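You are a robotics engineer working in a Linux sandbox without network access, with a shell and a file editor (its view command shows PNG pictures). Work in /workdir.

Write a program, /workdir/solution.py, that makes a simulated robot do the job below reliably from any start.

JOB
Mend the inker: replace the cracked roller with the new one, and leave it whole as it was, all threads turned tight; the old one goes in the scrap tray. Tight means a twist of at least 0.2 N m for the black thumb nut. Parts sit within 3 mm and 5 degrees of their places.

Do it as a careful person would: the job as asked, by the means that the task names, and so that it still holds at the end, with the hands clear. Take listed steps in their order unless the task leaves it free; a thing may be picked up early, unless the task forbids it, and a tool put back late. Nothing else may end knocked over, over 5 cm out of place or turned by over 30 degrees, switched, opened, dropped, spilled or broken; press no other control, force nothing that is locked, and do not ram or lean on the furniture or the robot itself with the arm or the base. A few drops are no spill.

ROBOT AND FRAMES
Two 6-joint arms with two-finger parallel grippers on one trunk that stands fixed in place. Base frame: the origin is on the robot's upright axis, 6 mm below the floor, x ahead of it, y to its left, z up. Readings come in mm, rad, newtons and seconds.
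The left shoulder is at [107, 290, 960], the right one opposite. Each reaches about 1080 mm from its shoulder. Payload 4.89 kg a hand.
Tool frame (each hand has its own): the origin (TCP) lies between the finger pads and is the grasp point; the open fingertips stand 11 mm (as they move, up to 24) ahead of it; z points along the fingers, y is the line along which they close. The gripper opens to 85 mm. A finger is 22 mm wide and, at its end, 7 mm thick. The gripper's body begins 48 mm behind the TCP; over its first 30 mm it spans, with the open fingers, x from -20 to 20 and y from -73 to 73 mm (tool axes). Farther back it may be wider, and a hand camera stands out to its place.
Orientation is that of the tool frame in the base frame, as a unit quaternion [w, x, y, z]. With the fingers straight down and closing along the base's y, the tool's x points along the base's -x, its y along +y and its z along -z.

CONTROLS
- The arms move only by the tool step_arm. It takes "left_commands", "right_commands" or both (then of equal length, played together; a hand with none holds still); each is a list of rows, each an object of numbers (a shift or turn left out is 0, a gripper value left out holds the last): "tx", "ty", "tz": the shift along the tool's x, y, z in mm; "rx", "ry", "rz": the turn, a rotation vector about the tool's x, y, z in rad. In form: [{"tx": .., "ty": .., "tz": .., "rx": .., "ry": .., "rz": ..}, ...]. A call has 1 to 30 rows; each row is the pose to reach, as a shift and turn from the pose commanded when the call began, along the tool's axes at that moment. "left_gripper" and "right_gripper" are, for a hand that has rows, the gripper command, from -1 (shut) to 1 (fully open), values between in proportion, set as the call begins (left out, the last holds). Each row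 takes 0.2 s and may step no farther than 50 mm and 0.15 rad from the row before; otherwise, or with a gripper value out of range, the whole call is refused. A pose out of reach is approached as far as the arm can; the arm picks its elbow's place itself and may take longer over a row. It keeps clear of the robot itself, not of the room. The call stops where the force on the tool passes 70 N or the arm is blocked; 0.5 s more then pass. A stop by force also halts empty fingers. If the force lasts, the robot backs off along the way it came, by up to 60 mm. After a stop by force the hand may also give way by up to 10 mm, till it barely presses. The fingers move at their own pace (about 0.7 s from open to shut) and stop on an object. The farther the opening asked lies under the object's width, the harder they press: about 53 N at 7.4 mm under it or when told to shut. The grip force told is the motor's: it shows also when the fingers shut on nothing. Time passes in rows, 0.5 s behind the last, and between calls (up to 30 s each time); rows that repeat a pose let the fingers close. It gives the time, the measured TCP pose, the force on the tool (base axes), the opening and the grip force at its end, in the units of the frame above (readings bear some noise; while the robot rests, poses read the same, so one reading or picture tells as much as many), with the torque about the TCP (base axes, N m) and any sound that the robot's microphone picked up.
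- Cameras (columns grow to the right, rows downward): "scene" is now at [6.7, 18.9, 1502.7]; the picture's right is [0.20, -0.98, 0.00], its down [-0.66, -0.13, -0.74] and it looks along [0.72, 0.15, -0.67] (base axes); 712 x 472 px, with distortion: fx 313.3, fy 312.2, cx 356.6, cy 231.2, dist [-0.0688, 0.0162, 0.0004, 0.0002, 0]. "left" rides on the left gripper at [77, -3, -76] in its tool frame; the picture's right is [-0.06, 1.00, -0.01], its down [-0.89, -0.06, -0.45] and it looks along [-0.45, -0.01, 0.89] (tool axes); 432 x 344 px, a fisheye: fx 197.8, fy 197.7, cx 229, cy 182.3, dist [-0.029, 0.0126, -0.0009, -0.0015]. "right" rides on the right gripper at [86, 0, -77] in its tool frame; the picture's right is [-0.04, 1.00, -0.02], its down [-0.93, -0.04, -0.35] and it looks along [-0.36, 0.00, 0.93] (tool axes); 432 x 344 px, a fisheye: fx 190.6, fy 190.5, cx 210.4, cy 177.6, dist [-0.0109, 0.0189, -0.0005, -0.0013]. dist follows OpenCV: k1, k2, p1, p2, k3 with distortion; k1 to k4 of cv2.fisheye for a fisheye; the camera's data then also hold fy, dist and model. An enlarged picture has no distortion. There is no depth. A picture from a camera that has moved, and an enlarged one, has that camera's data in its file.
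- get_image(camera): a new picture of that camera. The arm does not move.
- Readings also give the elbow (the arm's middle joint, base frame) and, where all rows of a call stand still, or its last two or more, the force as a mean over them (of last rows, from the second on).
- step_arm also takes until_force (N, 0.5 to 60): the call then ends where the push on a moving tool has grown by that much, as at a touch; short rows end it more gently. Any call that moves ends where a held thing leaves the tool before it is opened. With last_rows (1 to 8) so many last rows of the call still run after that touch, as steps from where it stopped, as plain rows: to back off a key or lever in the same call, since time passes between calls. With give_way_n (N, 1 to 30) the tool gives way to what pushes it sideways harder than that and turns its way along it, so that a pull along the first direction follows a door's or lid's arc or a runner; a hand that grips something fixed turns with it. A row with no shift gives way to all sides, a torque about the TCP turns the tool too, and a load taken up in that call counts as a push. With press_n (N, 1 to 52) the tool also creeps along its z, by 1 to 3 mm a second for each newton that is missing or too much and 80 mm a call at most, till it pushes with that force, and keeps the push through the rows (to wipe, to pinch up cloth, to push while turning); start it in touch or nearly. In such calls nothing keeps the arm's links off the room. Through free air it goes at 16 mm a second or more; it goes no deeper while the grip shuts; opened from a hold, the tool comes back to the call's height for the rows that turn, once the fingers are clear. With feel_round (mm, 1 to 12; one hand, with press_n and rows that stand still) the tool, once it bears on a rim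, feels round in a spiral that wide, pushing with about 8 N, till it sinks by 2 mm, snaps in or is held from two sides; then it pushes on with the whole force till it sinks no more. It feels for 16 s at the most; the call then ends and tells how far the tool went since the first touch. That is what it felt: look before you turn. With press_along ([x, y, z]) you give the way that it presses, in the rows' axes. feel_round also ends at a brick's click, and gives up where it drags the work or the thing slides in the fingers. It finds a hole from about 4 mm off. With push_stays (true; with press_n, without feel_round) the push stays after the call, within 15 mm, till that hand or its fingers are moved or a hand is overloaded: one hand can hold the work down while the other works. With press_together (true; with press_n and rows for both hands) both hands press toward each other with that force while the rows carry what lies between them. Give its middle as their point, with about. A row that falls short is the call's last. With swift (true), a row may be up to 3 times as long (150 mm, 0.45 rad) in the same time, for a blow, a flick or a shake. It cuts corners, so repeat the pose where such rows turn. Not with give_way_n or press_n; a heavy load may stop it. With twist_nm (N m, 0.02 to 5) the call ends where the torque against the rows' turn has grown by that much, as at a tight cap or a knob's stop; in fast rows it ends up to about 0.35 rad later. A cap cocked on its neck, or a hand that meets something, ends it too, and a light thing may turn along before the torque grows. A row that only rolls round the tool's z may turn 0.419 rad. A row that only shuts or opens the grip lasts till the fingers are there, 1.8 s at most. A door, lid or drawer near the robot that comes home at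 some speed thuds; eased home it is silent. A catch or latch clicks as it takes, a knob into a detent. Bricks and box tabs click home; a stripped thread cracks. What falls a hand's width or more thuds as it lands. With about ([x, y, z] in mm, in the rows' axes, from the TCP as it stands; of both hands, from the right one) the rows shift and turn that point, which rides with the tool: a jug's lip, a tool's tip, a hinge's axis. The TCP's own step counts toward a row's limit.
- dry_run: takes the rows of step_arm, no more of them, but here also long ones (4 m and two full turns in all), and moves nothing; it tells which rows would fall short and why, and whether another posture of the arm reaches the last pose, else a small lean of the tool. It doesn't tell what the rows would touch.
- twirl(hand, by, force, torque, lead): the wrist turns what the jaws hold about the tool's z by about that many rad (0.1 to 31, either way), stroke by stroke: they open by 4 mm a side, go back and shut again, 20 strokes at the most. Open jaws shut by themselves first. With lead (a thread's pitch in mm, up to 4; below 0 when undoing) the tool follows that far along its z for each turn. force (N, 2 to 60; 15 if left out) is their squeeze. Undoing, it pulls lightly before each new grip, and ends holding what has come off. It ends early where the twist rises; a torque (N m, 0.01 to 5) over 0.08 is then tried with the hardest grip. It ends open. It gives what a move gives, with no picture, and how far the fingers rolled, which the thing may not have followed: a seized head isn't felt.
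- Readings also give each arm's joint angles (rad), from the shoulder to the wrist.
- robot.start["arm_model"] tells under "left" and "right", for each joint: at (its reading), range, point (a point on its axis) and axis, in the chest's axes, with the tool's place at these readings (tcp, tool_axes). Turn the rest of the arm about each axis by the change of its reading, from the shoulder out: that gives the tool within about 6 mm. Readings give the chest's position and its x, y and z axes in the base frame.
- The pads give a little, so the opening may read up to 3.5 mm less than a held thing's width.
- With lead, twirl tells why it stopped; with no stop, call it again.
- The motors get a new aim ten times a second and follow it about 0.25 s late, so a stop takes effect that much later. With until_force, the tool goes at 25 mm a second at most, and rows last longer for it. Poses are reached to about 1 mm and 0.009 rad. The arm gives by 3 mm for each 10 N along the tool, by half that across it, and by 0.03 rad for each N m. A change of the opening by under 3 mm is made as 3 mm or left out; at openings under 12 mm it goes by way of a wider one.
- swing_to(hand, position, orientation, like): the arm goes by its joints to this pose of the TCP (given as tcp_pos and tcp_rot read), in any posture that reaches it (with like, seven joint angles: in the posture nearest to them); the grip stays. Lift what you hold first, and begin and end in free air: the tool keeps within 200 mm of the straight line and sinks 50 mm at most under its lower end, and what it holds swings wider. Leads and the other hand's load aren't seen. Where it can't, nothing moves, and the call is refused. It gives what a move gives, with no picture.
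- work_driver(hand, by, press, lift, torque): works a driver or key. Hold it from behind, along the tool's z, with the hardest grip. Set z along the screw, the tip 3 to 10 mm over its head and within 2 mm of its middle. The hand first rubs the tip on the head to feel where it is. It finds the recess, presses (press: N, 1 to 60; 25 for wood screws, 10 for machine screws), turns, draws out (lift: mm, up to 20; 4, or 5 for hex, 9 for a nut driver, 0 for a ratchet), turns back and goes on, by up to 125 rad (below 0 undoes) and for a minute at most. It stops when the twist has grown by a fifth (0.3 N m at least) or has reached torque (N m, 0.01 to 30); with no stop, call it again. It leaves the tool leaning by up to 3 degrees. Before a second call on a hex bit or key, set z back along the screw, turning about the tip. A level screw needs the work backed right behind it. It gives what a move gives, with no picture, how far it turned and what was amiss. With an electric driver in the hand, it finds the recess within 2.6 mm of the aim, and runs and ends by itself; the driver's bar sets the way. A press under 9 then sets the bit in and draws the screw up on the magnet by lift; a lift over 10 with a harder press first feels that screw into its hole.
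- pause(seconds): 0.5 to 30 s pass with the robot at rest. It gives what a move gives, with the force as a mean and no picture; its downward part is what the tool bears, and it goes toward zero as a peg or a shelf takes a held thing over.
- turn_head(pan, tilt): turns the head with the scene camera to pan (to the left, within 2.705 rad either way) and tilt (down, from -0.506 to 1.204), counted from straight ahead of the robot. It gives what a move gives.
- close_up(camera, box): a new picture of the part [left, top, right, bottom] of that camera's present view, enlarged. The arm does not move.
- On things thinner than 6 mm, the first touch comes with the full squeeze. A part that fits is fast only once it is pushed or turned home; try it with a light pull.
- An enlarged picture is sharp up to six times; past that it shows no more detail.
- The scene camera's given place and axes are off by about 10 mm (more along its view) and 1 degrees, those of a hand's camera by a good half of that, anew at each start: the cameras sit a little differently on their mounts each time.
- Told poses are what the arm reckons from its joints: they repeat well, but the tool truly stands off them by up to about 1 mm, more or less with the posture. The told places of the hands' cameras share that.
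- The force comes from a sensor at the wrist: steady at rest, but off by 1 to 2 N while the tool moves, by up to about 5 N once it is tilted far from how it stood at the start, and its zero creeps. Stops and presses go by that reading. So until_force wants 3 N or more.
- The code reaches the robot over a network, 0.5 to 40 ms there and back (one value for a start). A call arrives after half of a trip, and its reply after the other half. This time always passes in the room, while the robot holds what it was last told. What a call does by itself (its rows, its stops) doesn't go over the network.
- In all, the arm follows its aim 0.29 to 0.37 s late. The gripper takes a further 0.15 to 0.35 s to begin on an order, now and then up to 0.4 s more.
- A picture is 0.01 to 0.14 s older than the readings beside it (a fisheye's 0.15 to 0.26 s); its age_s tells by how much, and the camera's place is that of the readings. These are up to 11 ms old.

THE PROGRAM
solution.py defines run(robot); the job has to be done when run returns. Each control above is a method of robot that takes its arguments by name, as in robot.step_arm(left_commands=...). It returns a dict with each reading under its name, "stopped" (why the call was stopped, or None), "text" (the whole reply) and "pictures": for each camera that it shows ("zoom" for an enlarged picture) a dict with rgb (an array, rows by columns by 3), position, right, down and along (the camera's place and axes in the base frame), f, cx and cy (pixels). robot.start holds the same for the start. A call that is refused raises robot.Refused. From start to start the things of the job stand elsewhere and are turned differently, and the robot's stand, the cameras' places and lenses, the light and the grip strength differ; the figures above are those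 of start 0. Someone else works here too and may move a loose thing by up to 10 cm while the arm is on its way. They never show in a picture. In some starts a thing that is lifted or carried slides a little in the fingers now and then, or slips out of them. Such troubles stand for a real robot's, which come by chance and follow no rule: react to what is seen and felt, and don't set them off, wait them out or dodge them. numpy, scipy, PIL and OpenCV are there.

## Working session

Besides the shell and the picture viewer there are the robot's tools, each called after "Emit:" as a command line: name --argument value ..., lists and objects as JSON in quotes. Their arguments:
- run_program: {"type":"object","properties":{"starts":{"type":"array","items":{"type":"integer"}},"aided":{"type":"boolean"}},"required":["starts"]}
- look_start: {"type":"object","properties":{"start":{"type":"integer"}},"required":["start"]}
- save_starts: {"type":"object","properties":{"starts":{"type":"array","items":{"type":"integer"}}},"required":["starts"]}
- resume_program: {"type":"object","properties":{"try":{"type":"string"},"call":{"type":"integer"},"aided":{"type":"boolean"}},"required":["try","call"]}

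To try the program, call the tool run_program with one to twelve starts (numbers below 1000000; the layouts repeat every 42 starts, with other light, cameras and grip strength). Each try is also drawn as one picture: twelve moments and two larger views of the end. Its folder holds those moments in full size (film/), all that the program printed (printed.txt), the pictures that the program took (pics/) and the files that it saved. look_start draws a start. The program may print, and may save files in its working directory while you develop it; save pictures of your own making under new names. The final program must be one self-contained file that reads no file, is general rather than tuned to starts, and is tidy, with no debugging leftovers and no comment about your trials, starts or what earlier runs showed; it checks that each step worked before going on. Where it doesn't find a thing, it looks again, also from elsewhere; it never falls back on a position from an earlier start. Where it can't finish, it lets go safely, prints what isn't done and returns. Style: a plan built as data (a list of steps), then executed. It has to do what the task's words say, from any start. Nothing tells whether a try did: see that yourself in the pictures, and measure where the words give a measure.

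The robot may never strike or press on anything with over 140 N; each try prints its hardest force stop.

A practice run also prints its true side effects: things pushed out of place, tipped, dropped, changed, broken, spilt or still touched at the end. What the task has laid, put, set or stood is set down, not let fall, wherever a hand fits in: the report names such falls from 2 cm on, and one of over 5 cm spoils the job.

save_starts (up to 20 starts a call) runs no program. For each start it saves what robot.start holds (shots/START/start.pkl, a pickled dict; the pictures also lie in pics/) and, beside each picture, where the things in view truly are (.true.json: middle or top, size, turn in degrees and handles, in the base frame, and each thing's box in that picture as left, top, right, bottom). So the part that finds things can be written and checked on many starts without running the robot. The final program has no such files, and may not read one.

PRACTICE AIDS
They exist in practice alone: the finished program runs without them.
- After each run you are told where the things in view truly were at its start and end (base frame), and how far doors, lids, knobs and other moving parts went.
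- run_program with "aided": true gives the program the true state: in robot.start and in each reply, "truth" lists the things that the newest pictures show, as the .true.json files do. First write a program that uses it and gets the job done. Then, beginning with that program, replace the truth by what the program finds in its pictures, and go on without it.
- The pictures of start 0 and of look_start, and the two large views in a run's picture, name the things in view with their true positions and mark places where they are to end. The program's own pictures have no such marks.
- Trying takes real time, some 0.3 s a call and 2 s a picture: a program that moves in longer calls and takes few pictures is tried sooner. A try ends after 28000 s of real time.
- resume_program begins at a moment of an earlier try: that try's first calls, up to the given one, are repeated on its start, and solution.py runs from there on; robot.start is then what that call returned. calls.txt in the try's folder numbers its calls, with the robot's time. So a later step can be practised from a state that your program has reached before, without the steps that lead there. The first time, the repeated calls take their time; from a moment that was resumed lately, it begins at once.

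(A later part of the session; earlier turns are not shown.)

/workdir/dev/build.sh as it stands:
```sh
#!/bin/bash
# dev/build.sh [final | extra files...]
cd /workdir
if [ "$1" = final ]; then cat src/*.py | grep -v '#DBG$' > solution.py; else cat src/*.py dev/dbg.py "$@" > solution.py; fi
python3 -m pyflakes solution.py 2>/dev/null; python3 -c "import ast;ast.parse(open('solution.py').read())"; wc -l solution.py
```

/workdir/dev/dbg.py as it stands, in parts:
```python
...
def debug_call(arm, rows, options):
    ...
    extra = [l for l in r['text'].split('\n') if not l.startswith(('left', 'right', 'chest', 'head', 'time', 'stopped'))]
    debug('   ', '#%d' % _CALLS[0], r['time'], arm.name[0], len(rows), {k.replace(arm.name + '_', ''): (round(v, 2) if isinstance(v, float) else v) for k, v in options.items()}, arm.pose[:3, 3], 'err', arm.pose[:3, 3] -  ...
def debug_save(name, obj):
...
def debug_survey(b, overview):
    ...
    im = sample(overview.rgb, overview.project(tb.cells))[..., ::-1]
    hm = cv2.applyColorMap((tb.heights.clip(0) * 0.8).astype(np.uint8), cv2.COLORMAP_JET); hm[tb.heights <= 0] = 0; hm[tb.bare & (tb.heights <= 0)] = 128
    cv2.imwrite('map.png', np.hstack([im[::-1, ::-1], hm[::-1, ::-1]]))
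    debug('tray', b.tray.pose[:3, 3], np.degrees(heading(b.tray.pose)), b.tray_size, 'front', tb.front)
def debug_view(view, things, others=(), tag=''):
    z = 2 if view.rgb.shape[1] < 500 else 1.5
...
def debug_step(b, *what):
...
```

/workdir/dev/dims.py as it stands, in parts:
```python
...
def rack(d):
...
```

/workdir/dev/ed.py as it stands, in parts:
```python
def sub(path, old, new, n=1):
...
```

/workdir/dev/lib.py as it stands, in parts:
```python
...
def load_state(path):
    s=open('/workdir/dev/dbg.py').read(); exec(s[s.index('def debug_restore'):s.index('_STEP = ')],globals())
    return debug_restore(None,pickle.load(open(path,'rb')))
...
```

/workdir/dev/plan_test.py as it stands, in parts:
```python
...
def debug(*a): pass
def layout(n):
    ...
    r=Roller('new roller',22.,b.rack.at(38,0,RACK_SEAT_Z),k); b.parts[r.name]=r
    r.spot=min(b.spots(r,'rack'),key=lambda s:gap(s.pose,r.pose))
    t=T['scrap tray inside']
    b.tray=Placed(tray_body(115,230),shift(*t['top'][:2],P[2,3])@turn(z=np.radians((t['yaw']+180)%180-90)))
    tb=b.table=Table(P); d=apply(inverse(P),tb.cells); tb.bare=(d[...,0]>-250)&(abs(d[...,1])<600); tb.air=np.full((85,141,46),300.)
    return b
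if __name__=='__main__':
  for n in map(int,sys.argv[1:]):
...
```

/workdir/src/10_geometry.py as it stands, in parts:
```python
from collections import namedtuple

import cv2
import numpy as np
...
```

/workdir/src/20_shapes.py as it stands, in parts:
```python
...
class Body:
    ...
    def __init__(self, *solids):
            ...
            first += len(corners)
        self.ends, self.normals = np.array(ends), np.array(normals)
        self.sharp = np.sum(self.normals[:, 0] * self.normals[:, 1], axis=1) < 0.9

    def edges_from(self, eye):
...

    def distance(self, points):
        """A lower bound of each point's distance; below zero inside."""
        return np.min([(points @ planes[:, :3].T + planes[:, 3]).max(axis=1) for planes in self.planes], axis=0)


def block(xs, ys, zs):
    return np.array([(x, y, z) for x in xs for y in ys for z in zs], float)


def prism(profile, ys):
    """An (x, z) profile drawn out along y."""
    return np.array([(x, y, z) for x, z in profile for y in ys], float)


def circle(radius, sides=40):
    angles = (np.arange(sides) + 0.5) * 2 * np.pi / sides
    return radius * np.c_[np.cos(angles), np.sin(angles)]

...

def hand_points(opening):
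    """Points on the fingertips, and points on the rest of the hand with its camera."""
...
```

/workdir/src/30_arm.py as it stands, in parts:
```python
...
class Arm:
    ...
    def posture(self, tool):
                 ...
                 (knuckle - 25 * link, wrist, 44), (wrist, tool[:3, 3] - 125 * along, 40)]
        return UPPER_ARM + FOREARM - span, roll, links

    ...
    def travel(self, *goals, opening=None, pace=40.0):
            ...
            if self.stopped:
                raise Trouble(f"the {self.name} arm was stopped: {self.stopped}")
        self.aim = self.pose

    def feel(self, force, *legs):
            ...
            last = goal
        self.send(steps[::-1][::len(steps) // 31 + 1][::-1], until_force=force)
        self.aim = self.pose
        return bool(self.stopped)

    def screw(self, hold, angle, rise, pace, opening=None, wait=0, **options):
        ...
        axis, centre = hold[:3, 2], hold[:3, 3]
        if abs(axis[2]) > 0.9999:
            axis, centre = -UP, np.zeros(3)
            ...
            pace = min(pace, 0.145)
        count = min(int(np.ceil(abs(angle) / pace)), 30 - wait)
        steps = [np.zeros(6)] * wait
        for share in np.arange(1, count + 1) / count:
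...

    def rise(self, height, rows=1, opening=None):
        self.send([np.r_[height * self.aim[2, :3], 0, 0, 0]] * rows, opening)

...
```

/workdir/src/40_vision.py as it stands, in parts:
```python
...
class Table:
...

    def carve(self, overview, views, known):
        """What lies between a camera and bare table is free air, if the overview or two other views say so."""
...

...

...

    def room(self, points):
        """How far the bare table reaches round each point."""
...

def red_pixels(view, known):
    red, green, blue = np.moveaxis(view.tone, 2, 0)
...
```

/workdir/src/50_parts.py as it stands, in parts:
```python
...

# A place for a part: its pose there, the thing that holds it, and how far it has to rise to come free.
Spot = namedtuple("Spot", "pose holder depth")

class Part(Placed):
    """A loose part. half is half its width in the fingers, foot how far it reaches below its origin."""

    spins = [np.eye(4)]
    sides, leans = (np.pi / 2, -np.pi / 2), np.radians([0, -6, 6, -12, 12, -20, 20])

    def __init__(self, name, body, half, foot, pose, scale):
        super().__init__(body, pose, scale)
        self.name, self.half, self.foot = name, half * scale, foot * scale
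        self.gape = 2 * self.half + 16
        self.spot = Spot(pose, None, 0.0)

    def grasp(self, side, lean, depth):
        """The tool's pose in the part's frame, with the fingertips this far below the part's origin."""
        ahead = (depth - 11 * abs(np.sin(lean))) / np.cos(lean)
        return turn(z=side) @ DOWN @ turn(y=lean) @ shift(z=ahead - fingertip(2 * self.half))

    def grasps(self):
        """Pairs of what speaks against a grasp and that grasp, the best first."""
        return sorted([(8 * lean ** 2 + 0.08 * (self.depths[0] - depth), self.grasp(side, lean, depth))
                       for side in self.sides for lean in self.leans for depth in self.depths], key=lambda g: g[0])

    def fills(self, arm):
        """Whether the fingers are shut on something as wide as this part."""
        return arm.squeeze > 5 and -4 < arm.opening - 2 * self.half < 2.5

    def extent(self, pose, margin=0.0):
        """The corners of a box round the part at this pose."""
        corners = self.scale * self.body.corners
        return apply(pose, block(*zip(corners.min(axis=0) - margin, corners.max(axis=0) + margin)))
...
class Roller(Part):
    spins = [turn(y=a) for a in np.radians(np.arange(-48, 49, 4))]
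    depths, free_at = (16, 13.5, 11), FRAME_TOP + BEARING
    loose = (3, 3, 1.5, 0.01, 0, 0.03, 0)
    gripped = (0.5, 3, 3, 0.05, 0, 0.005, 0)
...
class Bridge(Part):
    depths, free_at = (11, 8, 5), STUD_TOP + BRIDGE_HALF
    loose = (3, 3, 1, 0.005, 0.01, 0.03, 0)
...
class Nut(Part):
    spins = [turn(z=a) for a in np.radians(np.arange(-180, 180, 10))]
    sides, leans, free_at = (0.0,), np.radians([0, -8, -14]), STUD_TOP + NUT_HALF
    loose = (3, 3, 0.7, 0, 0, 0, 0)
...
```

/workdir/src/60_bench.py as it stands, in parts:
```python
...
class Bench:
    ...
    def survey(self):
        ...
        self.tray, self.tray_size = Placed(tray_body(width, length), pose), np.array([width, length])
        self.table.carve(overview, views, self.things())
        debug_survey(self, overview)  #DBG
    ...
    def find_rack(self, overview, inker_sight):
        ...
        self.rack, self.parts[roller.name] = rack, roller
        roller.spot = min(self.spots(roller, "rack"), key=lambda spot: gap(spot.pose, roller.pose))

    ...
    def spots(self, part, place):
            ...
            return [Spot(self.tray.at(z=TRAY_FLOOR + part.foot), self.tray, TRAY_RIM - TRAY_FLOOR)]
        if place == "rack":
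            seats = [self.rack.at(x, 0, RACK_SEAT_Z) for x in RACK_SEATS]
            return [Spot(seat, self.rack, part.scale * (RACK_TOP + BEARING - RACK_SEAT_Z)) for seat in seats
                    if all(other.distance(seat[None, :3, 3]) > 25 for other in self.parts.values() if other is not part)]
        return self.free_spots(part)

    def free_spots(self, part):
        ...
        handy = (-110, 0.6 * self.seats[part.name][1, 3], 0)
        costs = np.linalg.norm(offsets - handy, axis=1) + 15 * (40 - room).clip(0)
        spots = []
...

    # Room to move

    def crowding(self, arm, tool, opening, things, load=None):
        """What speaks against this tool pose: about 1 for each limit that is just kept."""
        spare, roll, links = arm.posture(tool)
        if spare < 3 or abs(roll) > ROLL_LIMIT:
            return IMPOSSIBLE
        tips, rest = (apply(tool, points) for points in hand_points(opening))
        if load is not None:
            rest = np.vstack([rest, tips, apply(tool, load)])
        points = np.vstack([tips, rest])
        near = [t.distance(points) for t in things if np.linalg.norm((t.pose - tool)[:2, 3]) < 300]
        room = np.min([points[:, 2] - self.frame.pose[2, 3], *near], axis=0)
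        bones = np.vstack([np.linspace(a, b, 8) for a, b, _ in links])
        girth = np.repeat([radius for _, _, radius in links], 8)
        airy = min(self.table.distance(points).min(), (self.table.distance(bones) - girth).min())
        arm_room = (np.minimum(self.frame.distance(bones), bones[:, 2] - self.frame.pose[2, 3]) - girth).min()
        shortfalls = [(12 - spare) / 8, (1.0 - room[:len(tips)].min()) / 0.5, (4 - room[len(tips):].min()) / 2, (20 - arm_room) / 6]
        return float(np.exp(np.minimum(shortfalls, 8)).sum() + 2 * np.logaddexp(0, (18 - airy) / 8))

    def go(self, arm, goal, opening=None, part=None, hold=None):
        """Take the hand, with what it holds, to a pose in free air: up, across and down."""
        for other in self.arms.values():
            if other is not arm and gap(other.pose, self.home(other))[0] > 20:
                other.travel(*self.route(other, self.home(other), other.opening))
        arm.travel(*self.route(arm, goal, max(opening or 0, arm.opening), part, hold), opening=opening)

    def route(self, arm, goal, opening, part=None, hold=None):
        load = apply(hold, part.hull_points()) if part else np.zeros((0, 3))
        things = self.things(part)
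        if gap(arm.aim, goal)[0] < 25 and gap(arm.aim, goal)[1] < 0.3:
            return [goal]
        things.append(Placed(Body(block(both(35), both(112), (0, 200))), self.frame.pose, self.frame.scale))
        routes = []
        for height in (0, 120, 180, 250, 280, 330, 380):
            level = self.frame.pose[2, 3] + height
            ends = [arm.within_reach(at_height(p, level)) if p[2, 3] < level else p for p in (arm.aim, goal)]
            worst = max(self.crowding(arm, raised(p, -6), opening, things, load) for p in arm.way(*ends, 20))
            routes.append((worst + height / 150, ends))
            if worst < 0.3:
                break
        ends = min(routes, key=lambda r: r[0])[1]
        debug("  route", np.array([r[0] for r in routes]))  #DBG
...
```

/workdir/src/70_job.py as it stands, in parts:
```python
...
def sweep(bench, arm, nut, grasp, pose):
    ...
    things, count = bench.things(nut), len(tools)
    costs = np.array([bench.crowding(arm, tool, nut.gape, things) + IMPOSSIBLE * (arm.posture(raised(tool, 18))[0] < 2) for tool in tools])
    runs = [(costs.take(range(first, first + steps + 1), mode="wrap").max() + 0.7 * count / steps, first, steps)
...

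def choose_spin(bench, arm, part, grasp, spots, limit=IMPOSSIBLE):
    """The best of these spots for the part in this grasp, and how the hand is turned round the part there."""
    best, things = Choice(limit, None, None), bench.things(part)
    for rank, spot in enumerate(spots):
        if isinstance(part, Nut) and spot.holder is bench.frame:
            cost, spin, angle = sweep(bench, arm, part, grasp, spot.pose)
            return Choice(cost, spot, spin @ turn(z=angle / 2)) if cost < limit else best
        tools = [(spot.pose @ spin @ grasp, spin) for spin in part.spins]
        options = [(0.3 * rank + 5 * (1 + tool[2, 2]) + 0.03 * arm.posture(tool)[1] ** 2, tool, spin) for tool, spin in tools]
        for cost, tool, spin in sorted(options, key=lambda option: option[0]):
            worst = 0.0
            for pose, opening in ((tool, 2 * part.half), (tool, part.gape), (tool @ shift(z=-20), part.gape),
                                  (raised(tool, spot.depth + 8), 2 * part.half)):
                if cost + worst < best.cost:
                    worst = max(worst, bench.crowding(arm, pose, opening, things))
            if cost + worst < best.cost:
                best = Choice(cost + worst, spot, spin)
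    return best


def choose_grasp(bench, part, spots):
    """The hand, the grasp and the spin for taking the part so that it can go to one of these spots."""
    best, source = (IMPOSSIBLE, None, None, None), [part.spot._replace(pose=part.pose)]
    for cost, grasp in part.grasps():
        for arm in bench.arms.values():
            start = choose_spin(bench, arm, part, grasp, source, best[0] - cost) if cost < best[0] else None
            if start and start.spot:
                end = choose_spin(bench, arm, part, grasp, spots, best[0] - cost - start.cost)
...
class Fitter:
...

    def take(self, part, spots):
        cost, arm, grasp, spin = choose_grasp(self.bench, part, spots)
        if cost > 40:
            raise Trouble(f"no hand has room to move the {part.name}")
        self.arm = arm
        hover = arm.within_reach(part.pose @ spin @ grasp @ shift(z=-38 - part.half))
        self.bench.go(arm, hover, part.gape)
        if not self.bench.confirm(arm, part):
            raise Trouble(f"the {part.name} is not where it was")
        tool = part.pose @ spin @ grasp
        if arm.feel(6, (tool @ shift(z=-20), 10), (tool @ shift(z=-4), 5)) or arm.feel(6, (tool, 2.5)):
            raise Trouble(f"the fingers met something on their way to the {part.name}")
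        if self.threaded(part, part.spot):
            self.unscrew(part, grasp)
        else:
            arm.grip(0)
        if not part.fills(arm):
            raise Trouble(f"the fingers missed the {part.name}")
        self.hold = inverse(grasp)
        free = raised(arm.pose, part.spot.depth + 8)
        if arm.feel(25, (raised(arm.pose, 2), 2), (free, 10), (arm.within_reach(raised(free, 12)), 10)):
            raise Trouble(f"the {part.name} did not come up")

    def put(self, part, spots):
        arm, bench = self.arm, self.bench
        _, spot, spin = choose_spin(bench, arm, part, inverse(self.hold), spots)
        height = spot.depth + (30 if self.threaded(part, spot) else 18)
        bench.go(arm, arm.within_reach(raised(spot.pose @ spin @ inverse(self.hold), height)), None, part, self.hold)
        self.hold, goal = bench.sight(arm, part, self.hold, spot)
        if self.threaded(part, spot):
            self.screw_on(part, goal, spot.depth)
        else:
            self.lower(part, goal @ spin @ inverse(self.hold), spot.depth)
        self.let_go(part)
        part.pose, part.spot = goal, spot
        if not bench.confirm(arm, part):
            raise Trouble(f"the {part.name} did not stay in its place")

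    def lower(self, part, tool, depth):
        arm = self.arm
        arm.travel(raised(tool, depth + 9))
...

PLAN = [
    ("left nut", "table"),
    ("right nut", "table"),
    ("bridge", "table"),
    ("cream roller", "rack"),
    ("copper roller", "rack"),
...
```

View /workdir/pics/m.png

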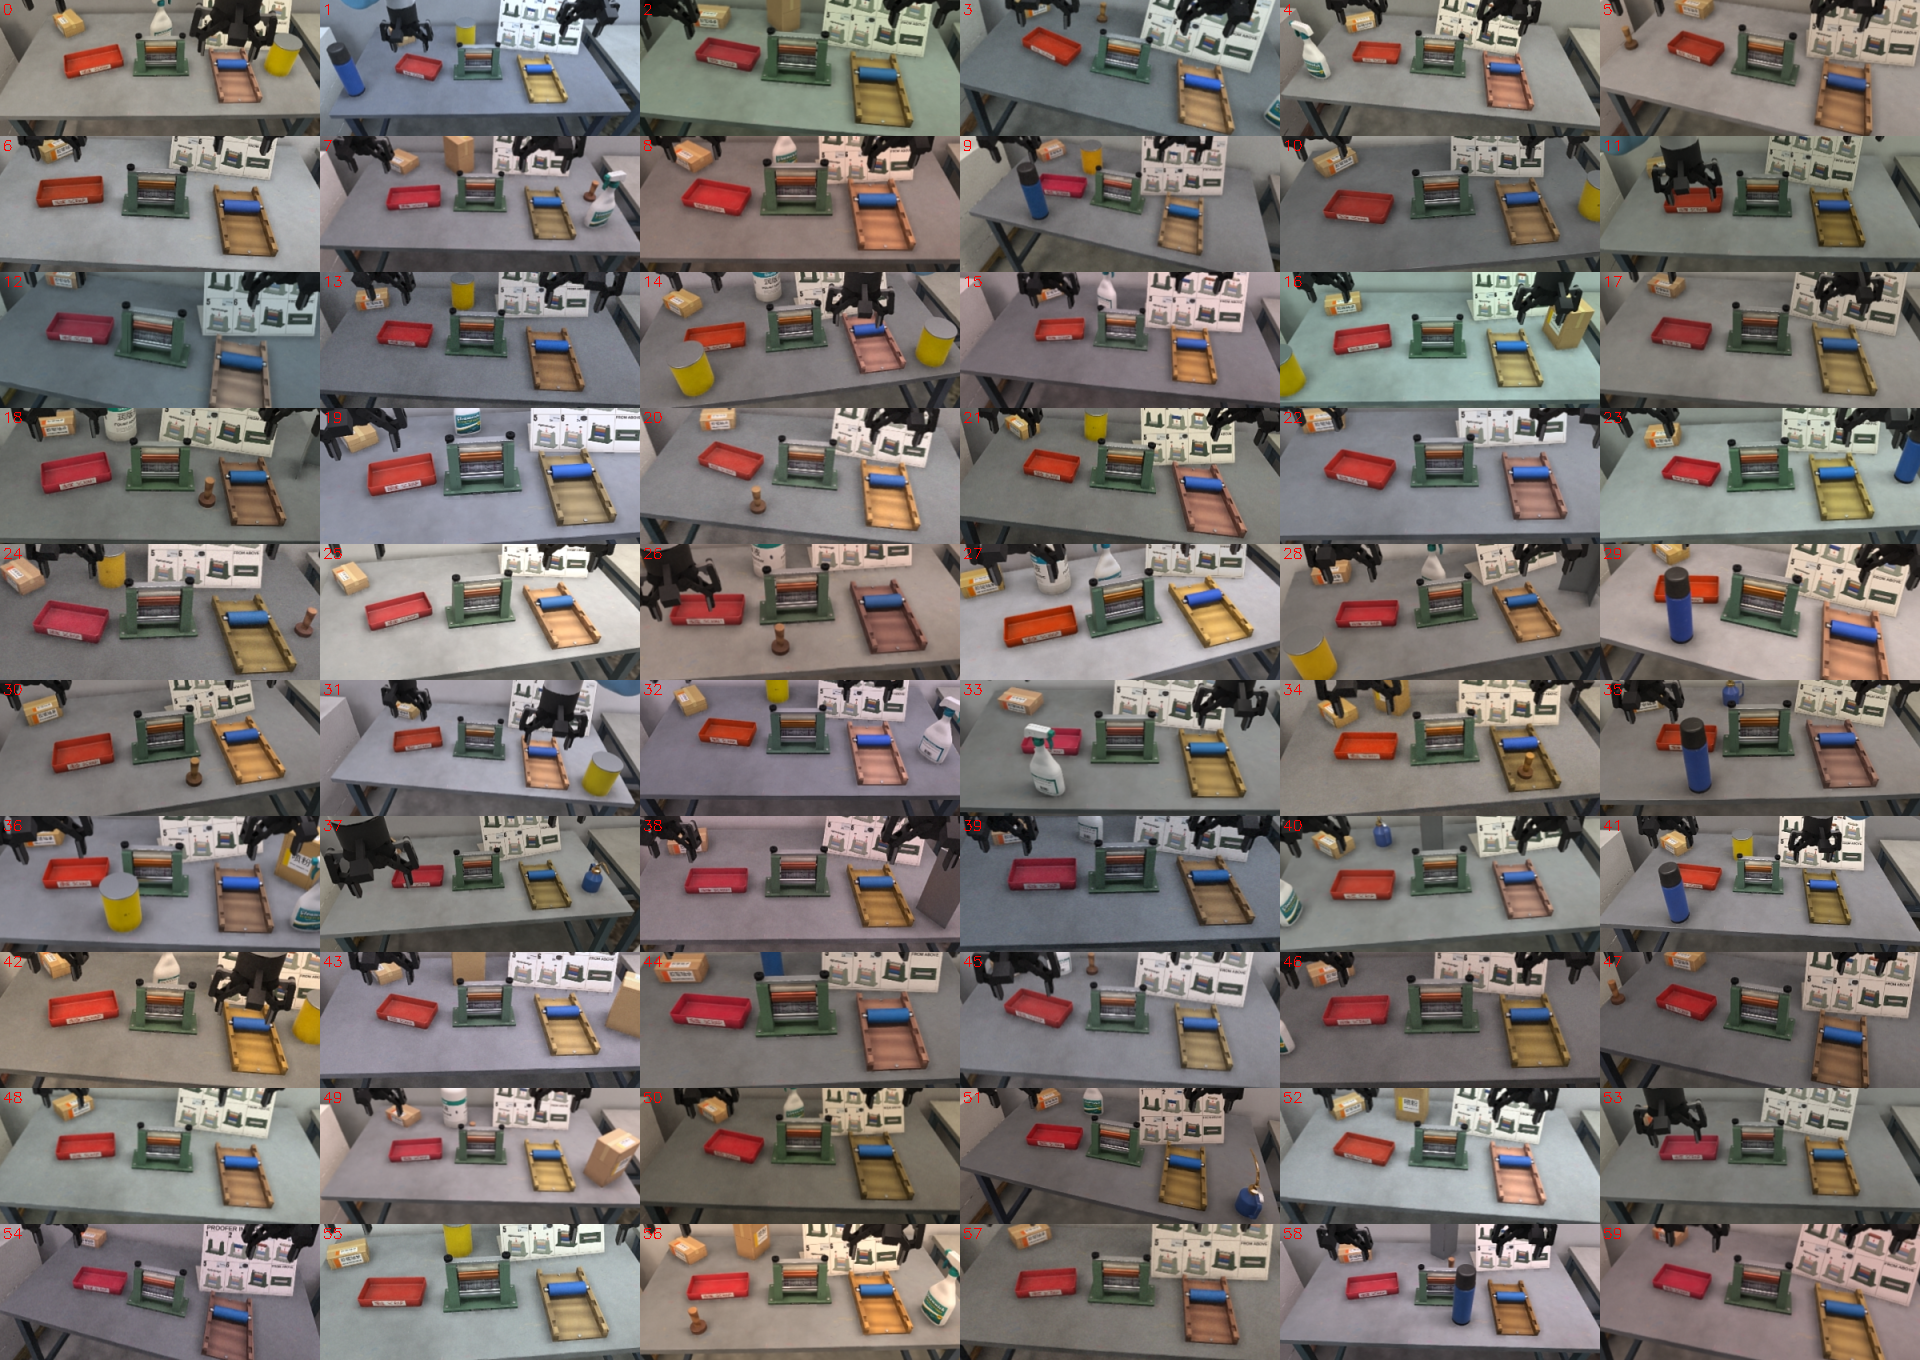

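```bash
cd /workdir && python3 - <<'EOF'
exec(open('/workdir/dev/ed.py').read())
sub('10','from collections import namedtuple\n','from collections import namedtuple\nfrom functools import lru_cache\n')
sub('20','''        self.ends, self.normals = np.array(ends), np.array(normals)
''','''        self.ends, self.normals = np.array(ends), np.array(normals)
        self.faces, self.starts = np.vstack(self.planes), np.cumsum([0] + [len(planes) for planes in self.planes[:-1]])
''')
sub('20','''        return np.min([(points @ planes[:, :3].T + planes[:, 3]).max(axis=1) for planes in self.planes], axis=0)
''','''        return np.maximum.reduceat(points @ self.faces[:, :3].T + self.faces[:, 3], self.starts, axis=1).min(axis=1)
''')
sub('20','def hand_points(opening):','@lru_cache\ndef hand_points(opening):')
cut('40','    def carve(self','    def room(self','''    def carve(self, views, known, rack, tray):
        """What lies between a camera and bare table is free air, if the first view or two others say so."""
        masks = [self.bare_pixels(view, known) for view in views]

        def votes(height, masks=masks):
            free = [self.seen_as(view, mask, height) for view, mask in zip(views, masks)]
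            return np.sum([free[0], *free], axis=0)

        rows = self.seen_as(views[0], masks[0])[:len(self.cells) // 2, 70:-70].mean(axis=1)
        front = self.corner[0] + self.CELL * max(np.flatnonzero(rows[:-25] < 0.25), default=0)
        depth = apply(inverse(self.pose), self.cells)[..., 0]
        self.bare = ~ndimage.binary_opening(votes(0.0) < 2, np.ones((6, 6))) & (depth > front)
        blocked = votes(6.0, [mask | own_pixels(view, rack) for view, mask in zip(views, masks)]) < 2
        solid = [*known, Placed(Body(tray.body.corners), tray.pose)]
        apart = np.min([thing.distance(self.cells.reshape(-1, 3) + 30 * UP) for thing in solid], axis=0).reshape(depth.shape)
        labels, count = ndimage.label(ndimage.binary_opening(blocked & (depth > front + 5) & (apart > 20), np.ones((6, 6))))
        self.heights, self.air = [], []
        for needed in (1, 2):
            standing, tops = labels > 0, np.r_[0.0, np.full(count, 105.0)]
            for height in np.arange(15.0, 286.0, 15.0):
                tops[labels[standing]] = max(height, 105.0)
                standing = ndimage.binary_opening(standing & (votes(height) < needed), np.ones((2, 2)))
            heights = ndimage.grey_dilation(tops[labels], size=(3, 3))
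            # Right behind the job's things no camera sees the table.
            self.heights.append(np.where(depth > 0, np.minimum(heights, 3 * (apart - 30)), heights))
            self.air.append(self.distance_map(self.heights[-1]))

    @staticmethod
    def distance_map(heights):
        solid = heights[::2, ::2, None] > np.arange(0.0, 460.0, 10.0)
        if not solid.any():
            return np.full(solid.shape, 300.0)
        return 10.0 * np.where(solid, 0.5 - ndimage.distance_transform_edt(solid), ndimage.distance_transform_edt(~solid) - 0.5)

''')
cut('40','''    def distance(self, points):
        """How far these''','def red_pixels','''    def distance(self, points):
        """How far these points are from the other things on the table: at their likely and at their utmost height."""
        index = [*self.index(points) / 2, (points[:, 2] - self.pose[2, 3]).clip(0) / 10]
        return np.array([ndimage.map_coordinates(air, index, order=1, cval=300.0) for air in self.air])


def own_pixels(view, thing):
    """The pixels in which a thing shows its own main colour."""
    mask = covered(view, [thing], 1)
    if not mask.any():
        return mask
    off = view.tone - np.median(view.tone[mask], axis=0)
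    level = off.mean(axis=2)
    return mask & (np.abs(level) < 0.42) & (np.linalg.norm(off - level[..., None], axis=2) < 0.15)


''')
sub('60','self.table.carve(overview, views, self.things())','self.table.carve([overview, *views], self.things(), self.rack, self.tray)')
cut('60','    def crowding(self',None,'''    def crowding(self, arm, tool, opening, things, load=None):
        """What speaks against this tool pose: about 1 for each limit that is just kept."""
        spare, roll, links = arm.posture(tool)
        if spare < 3 or abs(roll) > ROLL_LIMIT:
            return IMPOSSIBLE
        tips, rest = hand_points(opening)
        points = apply(tool, np.vstack([tips, rest] if load is None else [tips, rest, tips, load]))
        near = [thing.distance(points) for thing in things if np.hypot(*(thing.pose - tool)[:2, 3]) < 300]
        room = np.min([points[:, 2] - self.frame.pose[2, 3], *near], axis=0)
        bones = np.linspace(links[:, :3], links[:, 3:6], 8).reshape(-1, 3)
        girth = np.tile(links[:, 6], 8)
        arm_room = (np.minimum(self.frame.distance(bones), bones[:, 2] - self.frame.pose[2, 3]) - girth).min()
        shortfalls = [(12 - spare) / 8, (1.0 - room[:len(tips)].min()) / 0.5, (4 - room[len(tips):].min()) / 2, (20 - arm_room) / 6]
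        clear = np.array([self.table.distance(points).min(axis=1), (self.table.distance(bones) - girth).min(axis=1)])
        hindrance = 4 * np.logaddexp(0, (8 - clear) / 6) + 0.3 * np.logaddexp(0, (50 - clear) / 20)
        return float(np.exp(np.minimum(shortfalls, 8)).sum() + np.sum(hindrance * [0.8, 0.2]))

    def go(self, arm, goal, opening=None, part=None, hold=None):
        """Take the hand, with what it holds, to a pose in free air."""
        for other in self.arms.values():
            if other is not arm:
                self.park(other)
        arm.travel(*self.route(arm, goal, opening or arm.opening, part, hold), opening=opening)

    def park(self, arm):
        if gap(arm.pose, self.home(arm))[0] > 20:
            arm.travel(*self.route(arm, self.home(arm), arm.opening))

    def route(self, arm, goal, opening, part=None, hold=None):
        """Up, across and down, no higher than is needed."""
        if gap(arm.aim, goal)[0] < 25 and gap(arm.aim, goal)[1] < 0.3:
            return [goal]
        load = apply(hold, part.hull_points()) if part else np.zeros((0, 3))
        things = self.things(part) + [Placed(Body(block(both(35), both(112), (0, 200))), self.frame.pose, self.frame.scale)]
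        routes = []
        for height in (0, 120, 180, 250, 290, 340, 380):
            level = self.frame.pose[2, 3] + height
            ends = [arm.within_reach(at_height(p, level)) if p[2, 3] < level else p for p in (arm.aim, goal)]
            across = max(self.crowding(arm, raised(p, -6), opening, things, load) for p in arm.way(*ends, 20))
            upright = max(self.crowding(arm, p, opening, things[:-1], load) for p in arm.way(arm.aim, ends[0]) + arm.way(goal, ends[1]))
            routes.append((across + upright + height / 300, ends))
            if across < 0.2:
                break
        ends = min(routes, key=lambda r: r[0])[1]
        debug("  route", np.array([r[0] for r in routes]))  #DBG
        return [p for p in ends if p is not arm.aim and p is not goal] + [goal]
''')
sub('30','return UPPER_ARM + FOREARM - span, roll, links','return UPPER_ARM + FOREARM - span, roll, np.array([[*a, *b, radius] for a, b, radius in links])')
sub('30','''                raise Trouble(f"the {self.name} arm was stopped: {self.stopped}")
        self.aim = self.pose
''','''                raise Trouble(f"the {self.name} arm was stopped: {self.stopped}")
''')
sub('30','''until_force=force)
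        self.aim = self.pose
''','''until_force=force)
''')
sub('60','''        if place == "rack":
            seats = [self.rack.at(x, 0, RACK_SEAT_Z) for x in RACK_SEATS]
            return [Spot(seat, self.rack, part.scale * (RACK_TOP + BEARING - RACK_SEAT_Z)) for seat in seats
                    if all(other.distance(seat[None, :3, 3]) > 25 for other in self.parts.values() if other is not part)]
        return self.free_spots(part)
''','''        if not isinstance(part, Roller):
            return self.free_spots(part)
        return self.rack_spots(part) + [spot._replace(cost=spot.cost + 3) for spot in self.free_spots(part)]

    def rack_spots(self, part):
        seats = [self.rack.at(x, 0, RACK_SEAT_Z) for x in RACK_SEATS]
        return [Spot(seat, self.rack, part.scale * (RACK_TOP + BEARING - RACK_SEAT_Z), 0.1 * rank) for rank, seat in enumerate(seats)
                if all(other.distance(seat[None, :3, 3]) > 25 for other in self.parts.values() if other is not part)]
''')
sub('60','min(self.spots(roller, "rack"), key','min(self.rack_spots(roller), key')
cut('60','        costs = np.linalg.norm(offsets - handy','    # Room to move','''        costs = np.linalg.norm(offsets - handy, axis=1) / 200 + (40 - room).clip(0) / 12
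        spots = []
        while len(spots) < 14 and np.any(room > 15):
            best = np.argmin(np.where(room > 15, costs, IMPOSSIBLE))
            spots.append(Spot(placed(self.frame.pose, middles[best] + part.foot * UP), None, 0.0, costs[best]))
            room[np.linalg.norm(offsets - offsets[best], axis=1) < 70] = 0
        return spots

''')
sub('50','''# A place for a part: its pose there, the thing that holds it, and how far it has to rise to come free.
Spot = namedtuple("Spot", "pose holder depth")''','''# A place for a part: its pose there, the thing that holds it, how far it has to rise to come free,
# and what speaks against that place.
Spot = namedtuple("Spot", "pose holder depth cost", defaults=[0.0])''')
cut('50','    def grasps(self):','    def fills(','''    def grasps(self):
        """Pairs of what speaks against a grasp and that grasp, the best first."""
        return sorted([(8 * np.radians(lean) ** 2 + abs(off) / 40 + 0.08 * (self.depths[0] - depth),
                        self.grasp(side, np.radians(lean), off, depth))
                       for side in self.sides for lean, off in self.leans for depth in self.depths], key=lambda g: g[0])

    def approach(self, pose, grasp):
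        """The tool's poses on its way to the part: over it, right before it and round it."""
        near = pose @ shift(z=20) @ grasp
        return raised(near, 18 + self.half), near, pose @ grasp

''')
sub('50','def grasp(self, side, lean, depth):','def grasp(self, side, lean, off, depth):')
sub('50','return turn(z=side) @ DOWN @ turn(y=lean)','return turn(z=side) @ DOWN @ shift(x=off) @ turn(y=lean)')
sub('50','''    """A loose part. half is half its width in the fingers, foot how far it reaches below its origin."""

    spins = [np.eye(4)]
    sides, leans = (np.pi / 2, -np.pi / 2), np.radians([0, -6, 6, -12, 12, -20, 20])
''','''    """A loose part. half is half its width in the fingers, foot how far it reaches below its origin.

    spins are the turns that leave its shape alike. leans are the hand's slants (degrees) about the
    closing line, each with how far off the middle the fingers then take it.
    """

    spins, sides = [np.eye(4)], (np.pi / 2, -np.pi / 2)
    leans = [(0, 0), (-7, 0), (7, 0), (-14, 0), (14, 0), (-22, 0), (22, 0), (30, 0)]
''')
sub('50','''    depths, free_at = (16, 13.5, 11), FRAME_TOP + BEARING
''','''    leans = Part.leans + [(15, 20), (20, 28), (25, 36)]
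    depths, free_at = (15, 11), FRAME_TOP + BEARING
''')
sub('50','(0.0,), np.radians([0, -8, -14]), STUD','(0.0,), [(0, 0), (-8, 0), (-14, 0)], STUD')
sub('50','depths, free_at = (11, 8, 5)','depths, free_at = (10, 6)')
cut('70','def choose_spin','def choose_grasp','''def choose_spin(bench, arm, part, grasp, spots, limit=IMPOSSIBLE):
    """The best of these spots for the part in this grasp, and how the hand is turned round the part there."""
    best, things = Choice(limit, None, None), bench.things(part)
    for spot in spots:
        if spot.cost >= best.cost or arm.posture(placed(DOWN, spot.pose[:3, 3]))[0] < -250:
            continue
        if isinstance(part, Nut) and spot.holder is bench.frame:
            cost, spin, angle = sweep(bench, arm, part, grasp, spot.pose)
            return Choice(cost, spot, spin @ turn(z=angle / 2)) if cost < limit else best
        options = []
        for spin in part.spins:
            tool = spot.pose @ spin @ grasp
            options.append((spot.cost + 5 * (1 + tool[2, 2]) + 0.1 * (1 + tool[:2, 0] @ unit(tool[:2, 3] - arm.base[:2])), spin))
        for cost, spin in sorted(options, key=lambda option: option[0]):
            if cost >= best.cost:
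                break
            (over, near, tool), worst = part.approach(spot.pose @ spin, grasp), 0.0
            for pose, opening in ((tool, part.gape), (tool, 2 * part.half), (near, part.gape),
                                  (raised(tool, spot.depth + 8), 2 * part.half), (None, part.gape)):
                if cost + worst < best.cost:
                    worst = max(worst, bench.crowding(arm, arm.within_reach(over) if pose is None else pose, opening, things))
            if cost + worst < best.cost:
                best = Choice(cost + worst, spot, spin)
    return best


''')
sub('70','[part.spot._replace(pose=part.pose)]','[part.spot._replace(pose=part.pose, cost=0.0)]')
s=open('/workdir/src/70_job.py').read().replace('"table"),','"aside"),').replace('"rack"),','"aside"),'); open('/workdir/src/70_job.py','w').write(s)
p='/workdir/dev/dbg.py'
cut(p,"    hm = cv2.applyColorMap","def debug_view","""    out = [im]
    for h in tb.heights:
        hm = cv2.applyColorMap((h.clip(0) * 0.8).astype(np.uint8), cv2.COLORMAP_JET); hm[h <= 0] = 0; hm[tb.bare & (h <= 0)] = 128; out.append(hm)
    out = np.hstack([o[::-1, ::-1] for o in out]); cv2.imwrite('map.png', out)
    debug('tray', b.tray.pose[:3, 3], np.degrees(heading(b.tray.pose)), b.tray_size)
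    return out
""")
p='/workdir/dev/plan_test.py'
sub(p,"tb.air=np.full((85,141,46),300.)","tb.air=[np.full((85,141,46),300.)]*2")
sub(p,"b.spots(r,'rack')","b.rack_spots(r)")
cut(p,"if __name__",None,'''def clutter(b,x,y,r,h):
    tb=b.table; d=apply(inverse(tb.pose),tb.cells); m=np.hypot(d[...,0]-x,d[...,1]-y)<r+10
    leaf=(d[...,0]>150)&(d[...,1]<-80)&(d[...,1]>-450)
    tb.bare&=~m&~leaf; tb.air=[tb.distance_map(np.maximum(m*min(H,285.),leaf*np.minimum(285,3*(d[...,0]-135)))) for H in(h+30,h+130)]
    def true(arm,tool,opening):
        L=arm.posture(tool)[2]; P=np.vstack([apply(tool,np.vstack(hand_points(opening))),np.linspace(L[:,:3],L[:,3:6],20).reshape(-1,3)])
        g=np.r_[np.zeros(len(P)-80),np.tile(L[:,6],20)]; q=apply(inverse(tb.pose),P); a=np.hypot(q[:,0]-x,q[:,1]-y)-r; c=q[:,2]-h
        return (np.where((a>0)&(c>0),np.hypot(a,c),np.maximum(a,c))-g).min()
    return true
def simulate(b,true=None):
    out=[];t0=time.time()
    for a in b.arms.values(): a.aim=a.pose=b.home(a)
    for name,place in [s[-2:] for s in PLAN if s[-1] in('aside','tray','inker')]:
        p=b.parts[name]; sp=b.spots(p,place)
        cost,arm,grasp,spin=choose_grasp(b,p,sp)
        if arm is None: out.append('NONE'); e=Choice(0,sp[0],None)
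        else:
            e=choose_spin(b,arm,p,grasp,sp)
            tl=lambda s:np.degrees(rotvec(s)[1])
            x=f'{sweep(b,arm,p,grasp,b.spots(p,"inker")[0].pose)[2]:.1f}' if isinstance(p,Nut) else f'{tl(spin):.0f}>{tl(e.spin):.0f}'
            s=f'{arm.name[0]}{cost:.0f}'+(f'/{np.degrees(np.arcsin(grasp[2,0])):.0f}/{x}' if cost>1.5 else '')
            if true:
                A=p.approach(p.pose@spin,grasp); B=p.approach(e.spot.pose@e.spin,grasp); arm.aim=b.home(arm)
                way=[arm.aim,*b.route(arm,arm.within_reach(A[0]),p.gape),*A[1:]]; arm.aim=arm.within_reach(raised(A[2],p.spot.depth+20))
                way+=[arm.aim,*b.route(arm,arm.within_reach(raised(B[2],e.spot.depth+18)),p.gape,p,inverse(grasp)),*B[:0:-1],arm.within_reach(B[0])]
                c=min(true(arm,q,p.gape) for leg in zip(way,way[1:]) for q in arm.way(*leg,20))
                if c<20: s+=f'[{c:.0f}!]'
            out.append(s)
        p.pose,p.spot=e.spot.pose,e.spot
    return ' '.join(out)+f' {time.time()-t0:.0f}s'
if __name__=='__main__':
  for a in sys.argv[1:]:
    n,*c=map(int,a.split(','))
    try: b=layout(n)
    except KeyError as e: print(n,'missing',e); continue
    print(a,simulate(b,clutter(b,*c) if c else None),flush=True)
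''')
EOF
export OMP_NUM_THREADS=1 OPENBLAS_NUM_THREADS=1; (python3 dev/plan_test.py 0 38,-178,43,57,152 58,-119,-83,38,265 29,-163,236,38,265 > /tmp/a.txt 2>&1 & python3 dev/plan_test.py 37 35,-192,203,38,265 36,-159,81,57,152 34,-142,-287,28,100 33,-171,247,50,270; wait; cat /tmp/a.txt)
```

```text
37 r1 r1 r1 r0 r0 l5/-0/-40>-12 r2/-0/0>-36 r0 r0 r0 r1 r1 3s
35,-192,203,38,265 l3/-0/5.8 r1 r2/-7/0>0 r0 r1 l12/22/-44>4 r2/-0/0>-40 r0 r0 r1 l2/-0/5.8 r1 7s
36,-159,81,57,152 r8/-8/1.2 r2/-0/5.6 r3/-14/0>0 r0 r1 l13/15/-4>0 r7/15/0>16 r1 r0 r2/-14/0>0 r7/-8/1.2 r1 8s
34,-142,-287,28,100 r1 r1 r1 r1 r4/7/0>0 l2/-0/-40>0 r2/-0/8>-40 r0 r1 r0 r1 r1 8s
33,-171,247,50,270 l2/-0/5.8 r1 l1 l0 r1 l5/14/-40>8 r2/-0/0>-36 r0 l0 l0 l1 r1 7s
0 l1 l1 l0 l0 l0 l2/-0/-36>0 r2/-0/0>-36 l0 l0 l0 l1 l1 3s
38,-178,43,57,152 l2/-0/5.6 l7/-14/2.1 l2/-0/0>0 l1 r2/14/-12>-4 l7/15/16>0 r9/15/-4>-16 r2/14/0>-12 l1 l0 l1 l5/-14/2.1 8s
58,-119,-83,38,265 l1 l8/-0/2.6[12!] l2/-0/0>0 r1 r1 l7/-22/-40>0 r12/15/0>4[13!] r1 r1 l1 l1 l7/-0/2.6[12!] 8s
29,-163,236,38,265 l2/-0/5.8 r1 r1 r0 r0 l4/14/-40>8 r2/-0/0>-40 r0 r0 r0 l1 r1 7s
```

```bash
cd /workdir && python3 - <<'EOF'
exec(open('/workdir/dev/ed.py').read())
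cut('70','    def take(self, part, spots):','PLAN = [','''    def take(self, part, spots):
        cost, arm, grasp, spin = choose_grasp(self.bench, part, spots)
        if cost > 60:
            raise Trouble(f"no hand has room to move the {part.name}")
        self.arm = arm
        self.bench.go(arm, arm.within_reach(part.approach(part.pose @ spin, grasp)[0]), part.gape)
        if not self.bench.confirm(arm, part):
            raise Trouble(f"the {part.name} is not where it was")
        _, near, tool = part.approach(part.pose @ spin, grasp)
        if arm.feel(6, (near, 10), (between(near, tool, 0.8), 5), (tool, 2.5)):
            raise Trouble(f"the fingers met something on their way to the {part.name}")
        if self.threaded(part, part.spot):
            self.unscrew(part, grasp)
        else:
            arm.grip(0)
        if not part.fills(arm):
            raise Trouble(f"the fingers missed the {part.name}")
        self.hold = inverse(grasp)
        start = between(arm.aim, arm.pose, 0.7)
        free = raised(start, part.spot.depth + 6)
        if arm.feel(25, (raised(start, 2), 2), (free, 10), (arm.within_reach(raised(free, 12)), 10)):
            raise Trouble(f"the {part.name} did not come up")

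    def put(self, part, spots):
        arm, bench = self.arm, self.bench
        _, spot, spin = choose_spin(bench, arm, part, inverse(self.hold), spots)
        height = spot.depth + (28 if self.threaded(part, spot) else 20)
        bench.go(arm, arm.within_reach(raised(spot.pose @ spin @ inverse(self.hold), height)), None, part, self.hold)
        self.hold, goal = bench.sight(arm, part, self.hold, spot)
        slack = spot.depth - 3 if self.threaded(part, spot) else 2.5
        if self.lower(part, goal @ spin @ inverse(self.hold), spot, slack) > slack:
            raise Trouble(f"the {part.name} does not go down")
        if self.threaded(part, spot):
            self.screw_down(part, goal)
        self.let_go(part)
        part.pose, part.spot = goal, spot
        if not bench.confirm(arm, part):
            raise Trouble(f"the {part.name} did not stay in its place")

    def lower(self, part, tool, spot, slack):
        """Go straight down toward this pose, letting the seat guide the part; tells how far above it the hand ends."""
        arm, seat = self.arm, tool[2, 3]
        arm.travel(raised(tool, spot.depth + 7), pace=10)
        if spot.holder is self.bench.frame:
            self.line_up(part, tool)
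        for force in (6, 9, 13, 18) if spot.holder in (self.bench.frame, self.bench.rack) else (5,):
            stages = [(spot.depth - 5, 1.5)] if spot.holder is self.bench.frame else []
            legs = [(at_height(arm.aim, seat + z), pace) for z, pace in [*stages, (4, 10), (-7, 1.2)] if seat + z < arm.aim[2, 3]]
            touched = arm.feel(force, *legs)
            debug("  lowered", touched, (arm.pose - tool)[:3, 3])  #DBG
            if arm.pose[2, 3] - seat < slack:
                break
        return arm.pose[2, 3] - seat

    def line_up(self, part, tool):
        """Sink a little at a time, till the readings put the part's ends right over their places."""
        arm, ends = self.arm, apply(self.hold, part.hull_points())
        for _ in range(3):
            debug("  line up", np.abs(apply(arm.pose, ends) - apply(tool, ends))[:, :2].max())  #DBG
            if np.abs(apply(arm.pose, ends) - apply(tool, ends))[:, :2].max() < 0.5:
                break
            correction = inverse(arm.pose) @ at_height(tool, arm.pose[2, 3])
            arm.travel(raised(arm.aim @ nudge(0.6 * motion(correction)), -1.4))

    def let_go(self, part):
        arm = self.arm
        over, near, _ = part.approach(arm.aim @ self.hold, inverse(self.hold))
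        arm.grip(part.gape)
        self.hold = None
        arm.travel(near, arm.within_reach(over), pace=15)

    # The thumb nuts

    def angle_to(self, hold, pose):
        """How far the hand has to turn round a nut, within the wrist's range, to give it this pose's heading."""
        arm = self.arm
        angle = rotvec(inverse(arm.aim @ hold) @ pose)[2]
        roll = arm.posture(arm.aim)[1] - arm.posture(pose @ inverse(hold))[1]
        return angle + 2 * np.pi * np.round((roll - angle) / (2 * np.pi))

    def is_held_down(self):
        """Try the nut with a light pull."""
        arm = self.arm
        height = arm.pose[2, 3]
        arm.rise(3.0, rows=3)
        debug("  pull", arm.pose[2, 3] - height, arm.force)  #DBG
        return arm.pose[2, 3] - height < 1.2

    def unscrew(self, nut, grasp):
        arm, hold = self.arm, inverse(grasp)
        _, spin, stroke = sweep(self.bench, arm, nut, grasp, nut.pose)
        for number in range(int(80 / stroke)):
            if number:
                arm.rise(-3.0)
                arm.screw(hold, -stroke, 0.0, 0.41, 2 * nut.half + 10, wait=3)
            arm.grip(0)
            if not nut.fills(arm):
                return
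            angle = self.angle_to(hold, nut.pose @ spin @ turn(z=stroke))
            arm.screw(hold, angle, PITCH * angle / (2 * np.pi), 0.41)
            if not self.is_held_down():
                nut.spot = nut.spot._replace(depth=nut.spot.depth - (arm.pose @ hold - nut.pose)[2, 3])
                return
        raise Trouble(f"the {nut.name} does not come off")

    def screw_down(self, nut, goal):
        arm, hold = self.arm, self.hold
        _, spin, stroke = sweep(self.bench, arm, nut, inverse(hold), goal)
        light = arm.opening - 2.0
        for number in range(int(80 / stroke)):
            if number:
                back = self.angle_to(hold, goal @ spin @ turn(z=stroke))
                arm.screw(hold, back, (goal - arm.aim @ hold)[2, 3] + 2.0, 0.41, 2 * nut.half + 10, wait=3)
                arm.grip(light)
            angle = self.angle_to(hold, goal @ spin)
            arm.rise(-1.0)
            arm.screw(hold, angle, PITCH * angle / (2 * np.pi), 0.41, twist_nm=0.15)
            if arm.stopped:
                break
        debug_step(self.bench, "seated")  #DBG
        arm.screw(hold, self.angle_to(hold, goal @ spin @ turn(z=min(stroke, 3.0))), 0.0, 0.41, 2 * nut.half + 10, wait=3)
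        arm.grip(0)
        arm.screw(hold, -min(stroke, 1.2), 0.0, 0.04, twist_nm=0.35)
        arm.rise(0, rows=3)


''')
sub('30','count = min(int(np.ceil(abs(angle) / pace)), 30 - wait)','count = int(abs(angle) / pace) + 1')
cut('30','        steps = [np.zeros(6)] * wait','    def rise(','''        rows = [0] * wait + [1] * count
        for first in range(0, len(rows), 30):
            shares = np.cumsum(rows[first:first + 30]) / count
            self.send([np.r_[centre - apply(turn(*s * angle * axis), centre) + s * rise * axis, s * angle * axis] for s in shares],
                      opening, **options)
            if self.stopped:
                break

''')
sub('30','if abs(axis[2]) > 0.9999:','if abs(axis[2]) > 0.9995:')
sub('70','(arm.posture(raised(tool, 18))[0] < 2)','(arm.posture(raised(tool, 20))[0] < 2)')
sub('/workdir/dev/dbg.py',"(arm.stopped or '')[:110]","(arm.stopped or '').replace('the force on the tool changed by as much as was asked', 'TOUCH')[:200]")
EOF
sed -n '/def screw(self/,/def rise/p' src/30_arm.py; dev/build.sh
```

```text
    def screw(self, hold, angle, rise, pace, opening=None, wait=0, **options):
        """Turn about the axis of a nut that lies at hold in the hand; anticlockwise from above is positive."""
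        axis, centre = hold[:3, 2], hold[:3, 3]
        if abs(axis[2]) > 0.9995:
            axis, centre = -UP, np.zeros(3)
        else:
            pace = min(pace, 0.145)
        count = int(abs(angle) / pace) + 1
        rows = [0] * wait + [1] * count
        for first in range(0, len(rows), 30):
            shares = np.cumsum(rows[first:first + 30]) / count
            self.send([np.r_[centre - apply(turn(*s * angle * axis), centre) + s * rise * axis, s * angle * axis] for s in shares],
                      opening, **options)
            if self.stopped:
                break

    def rise(self, height, rows=1, opening=None):
1438 solution.py
```

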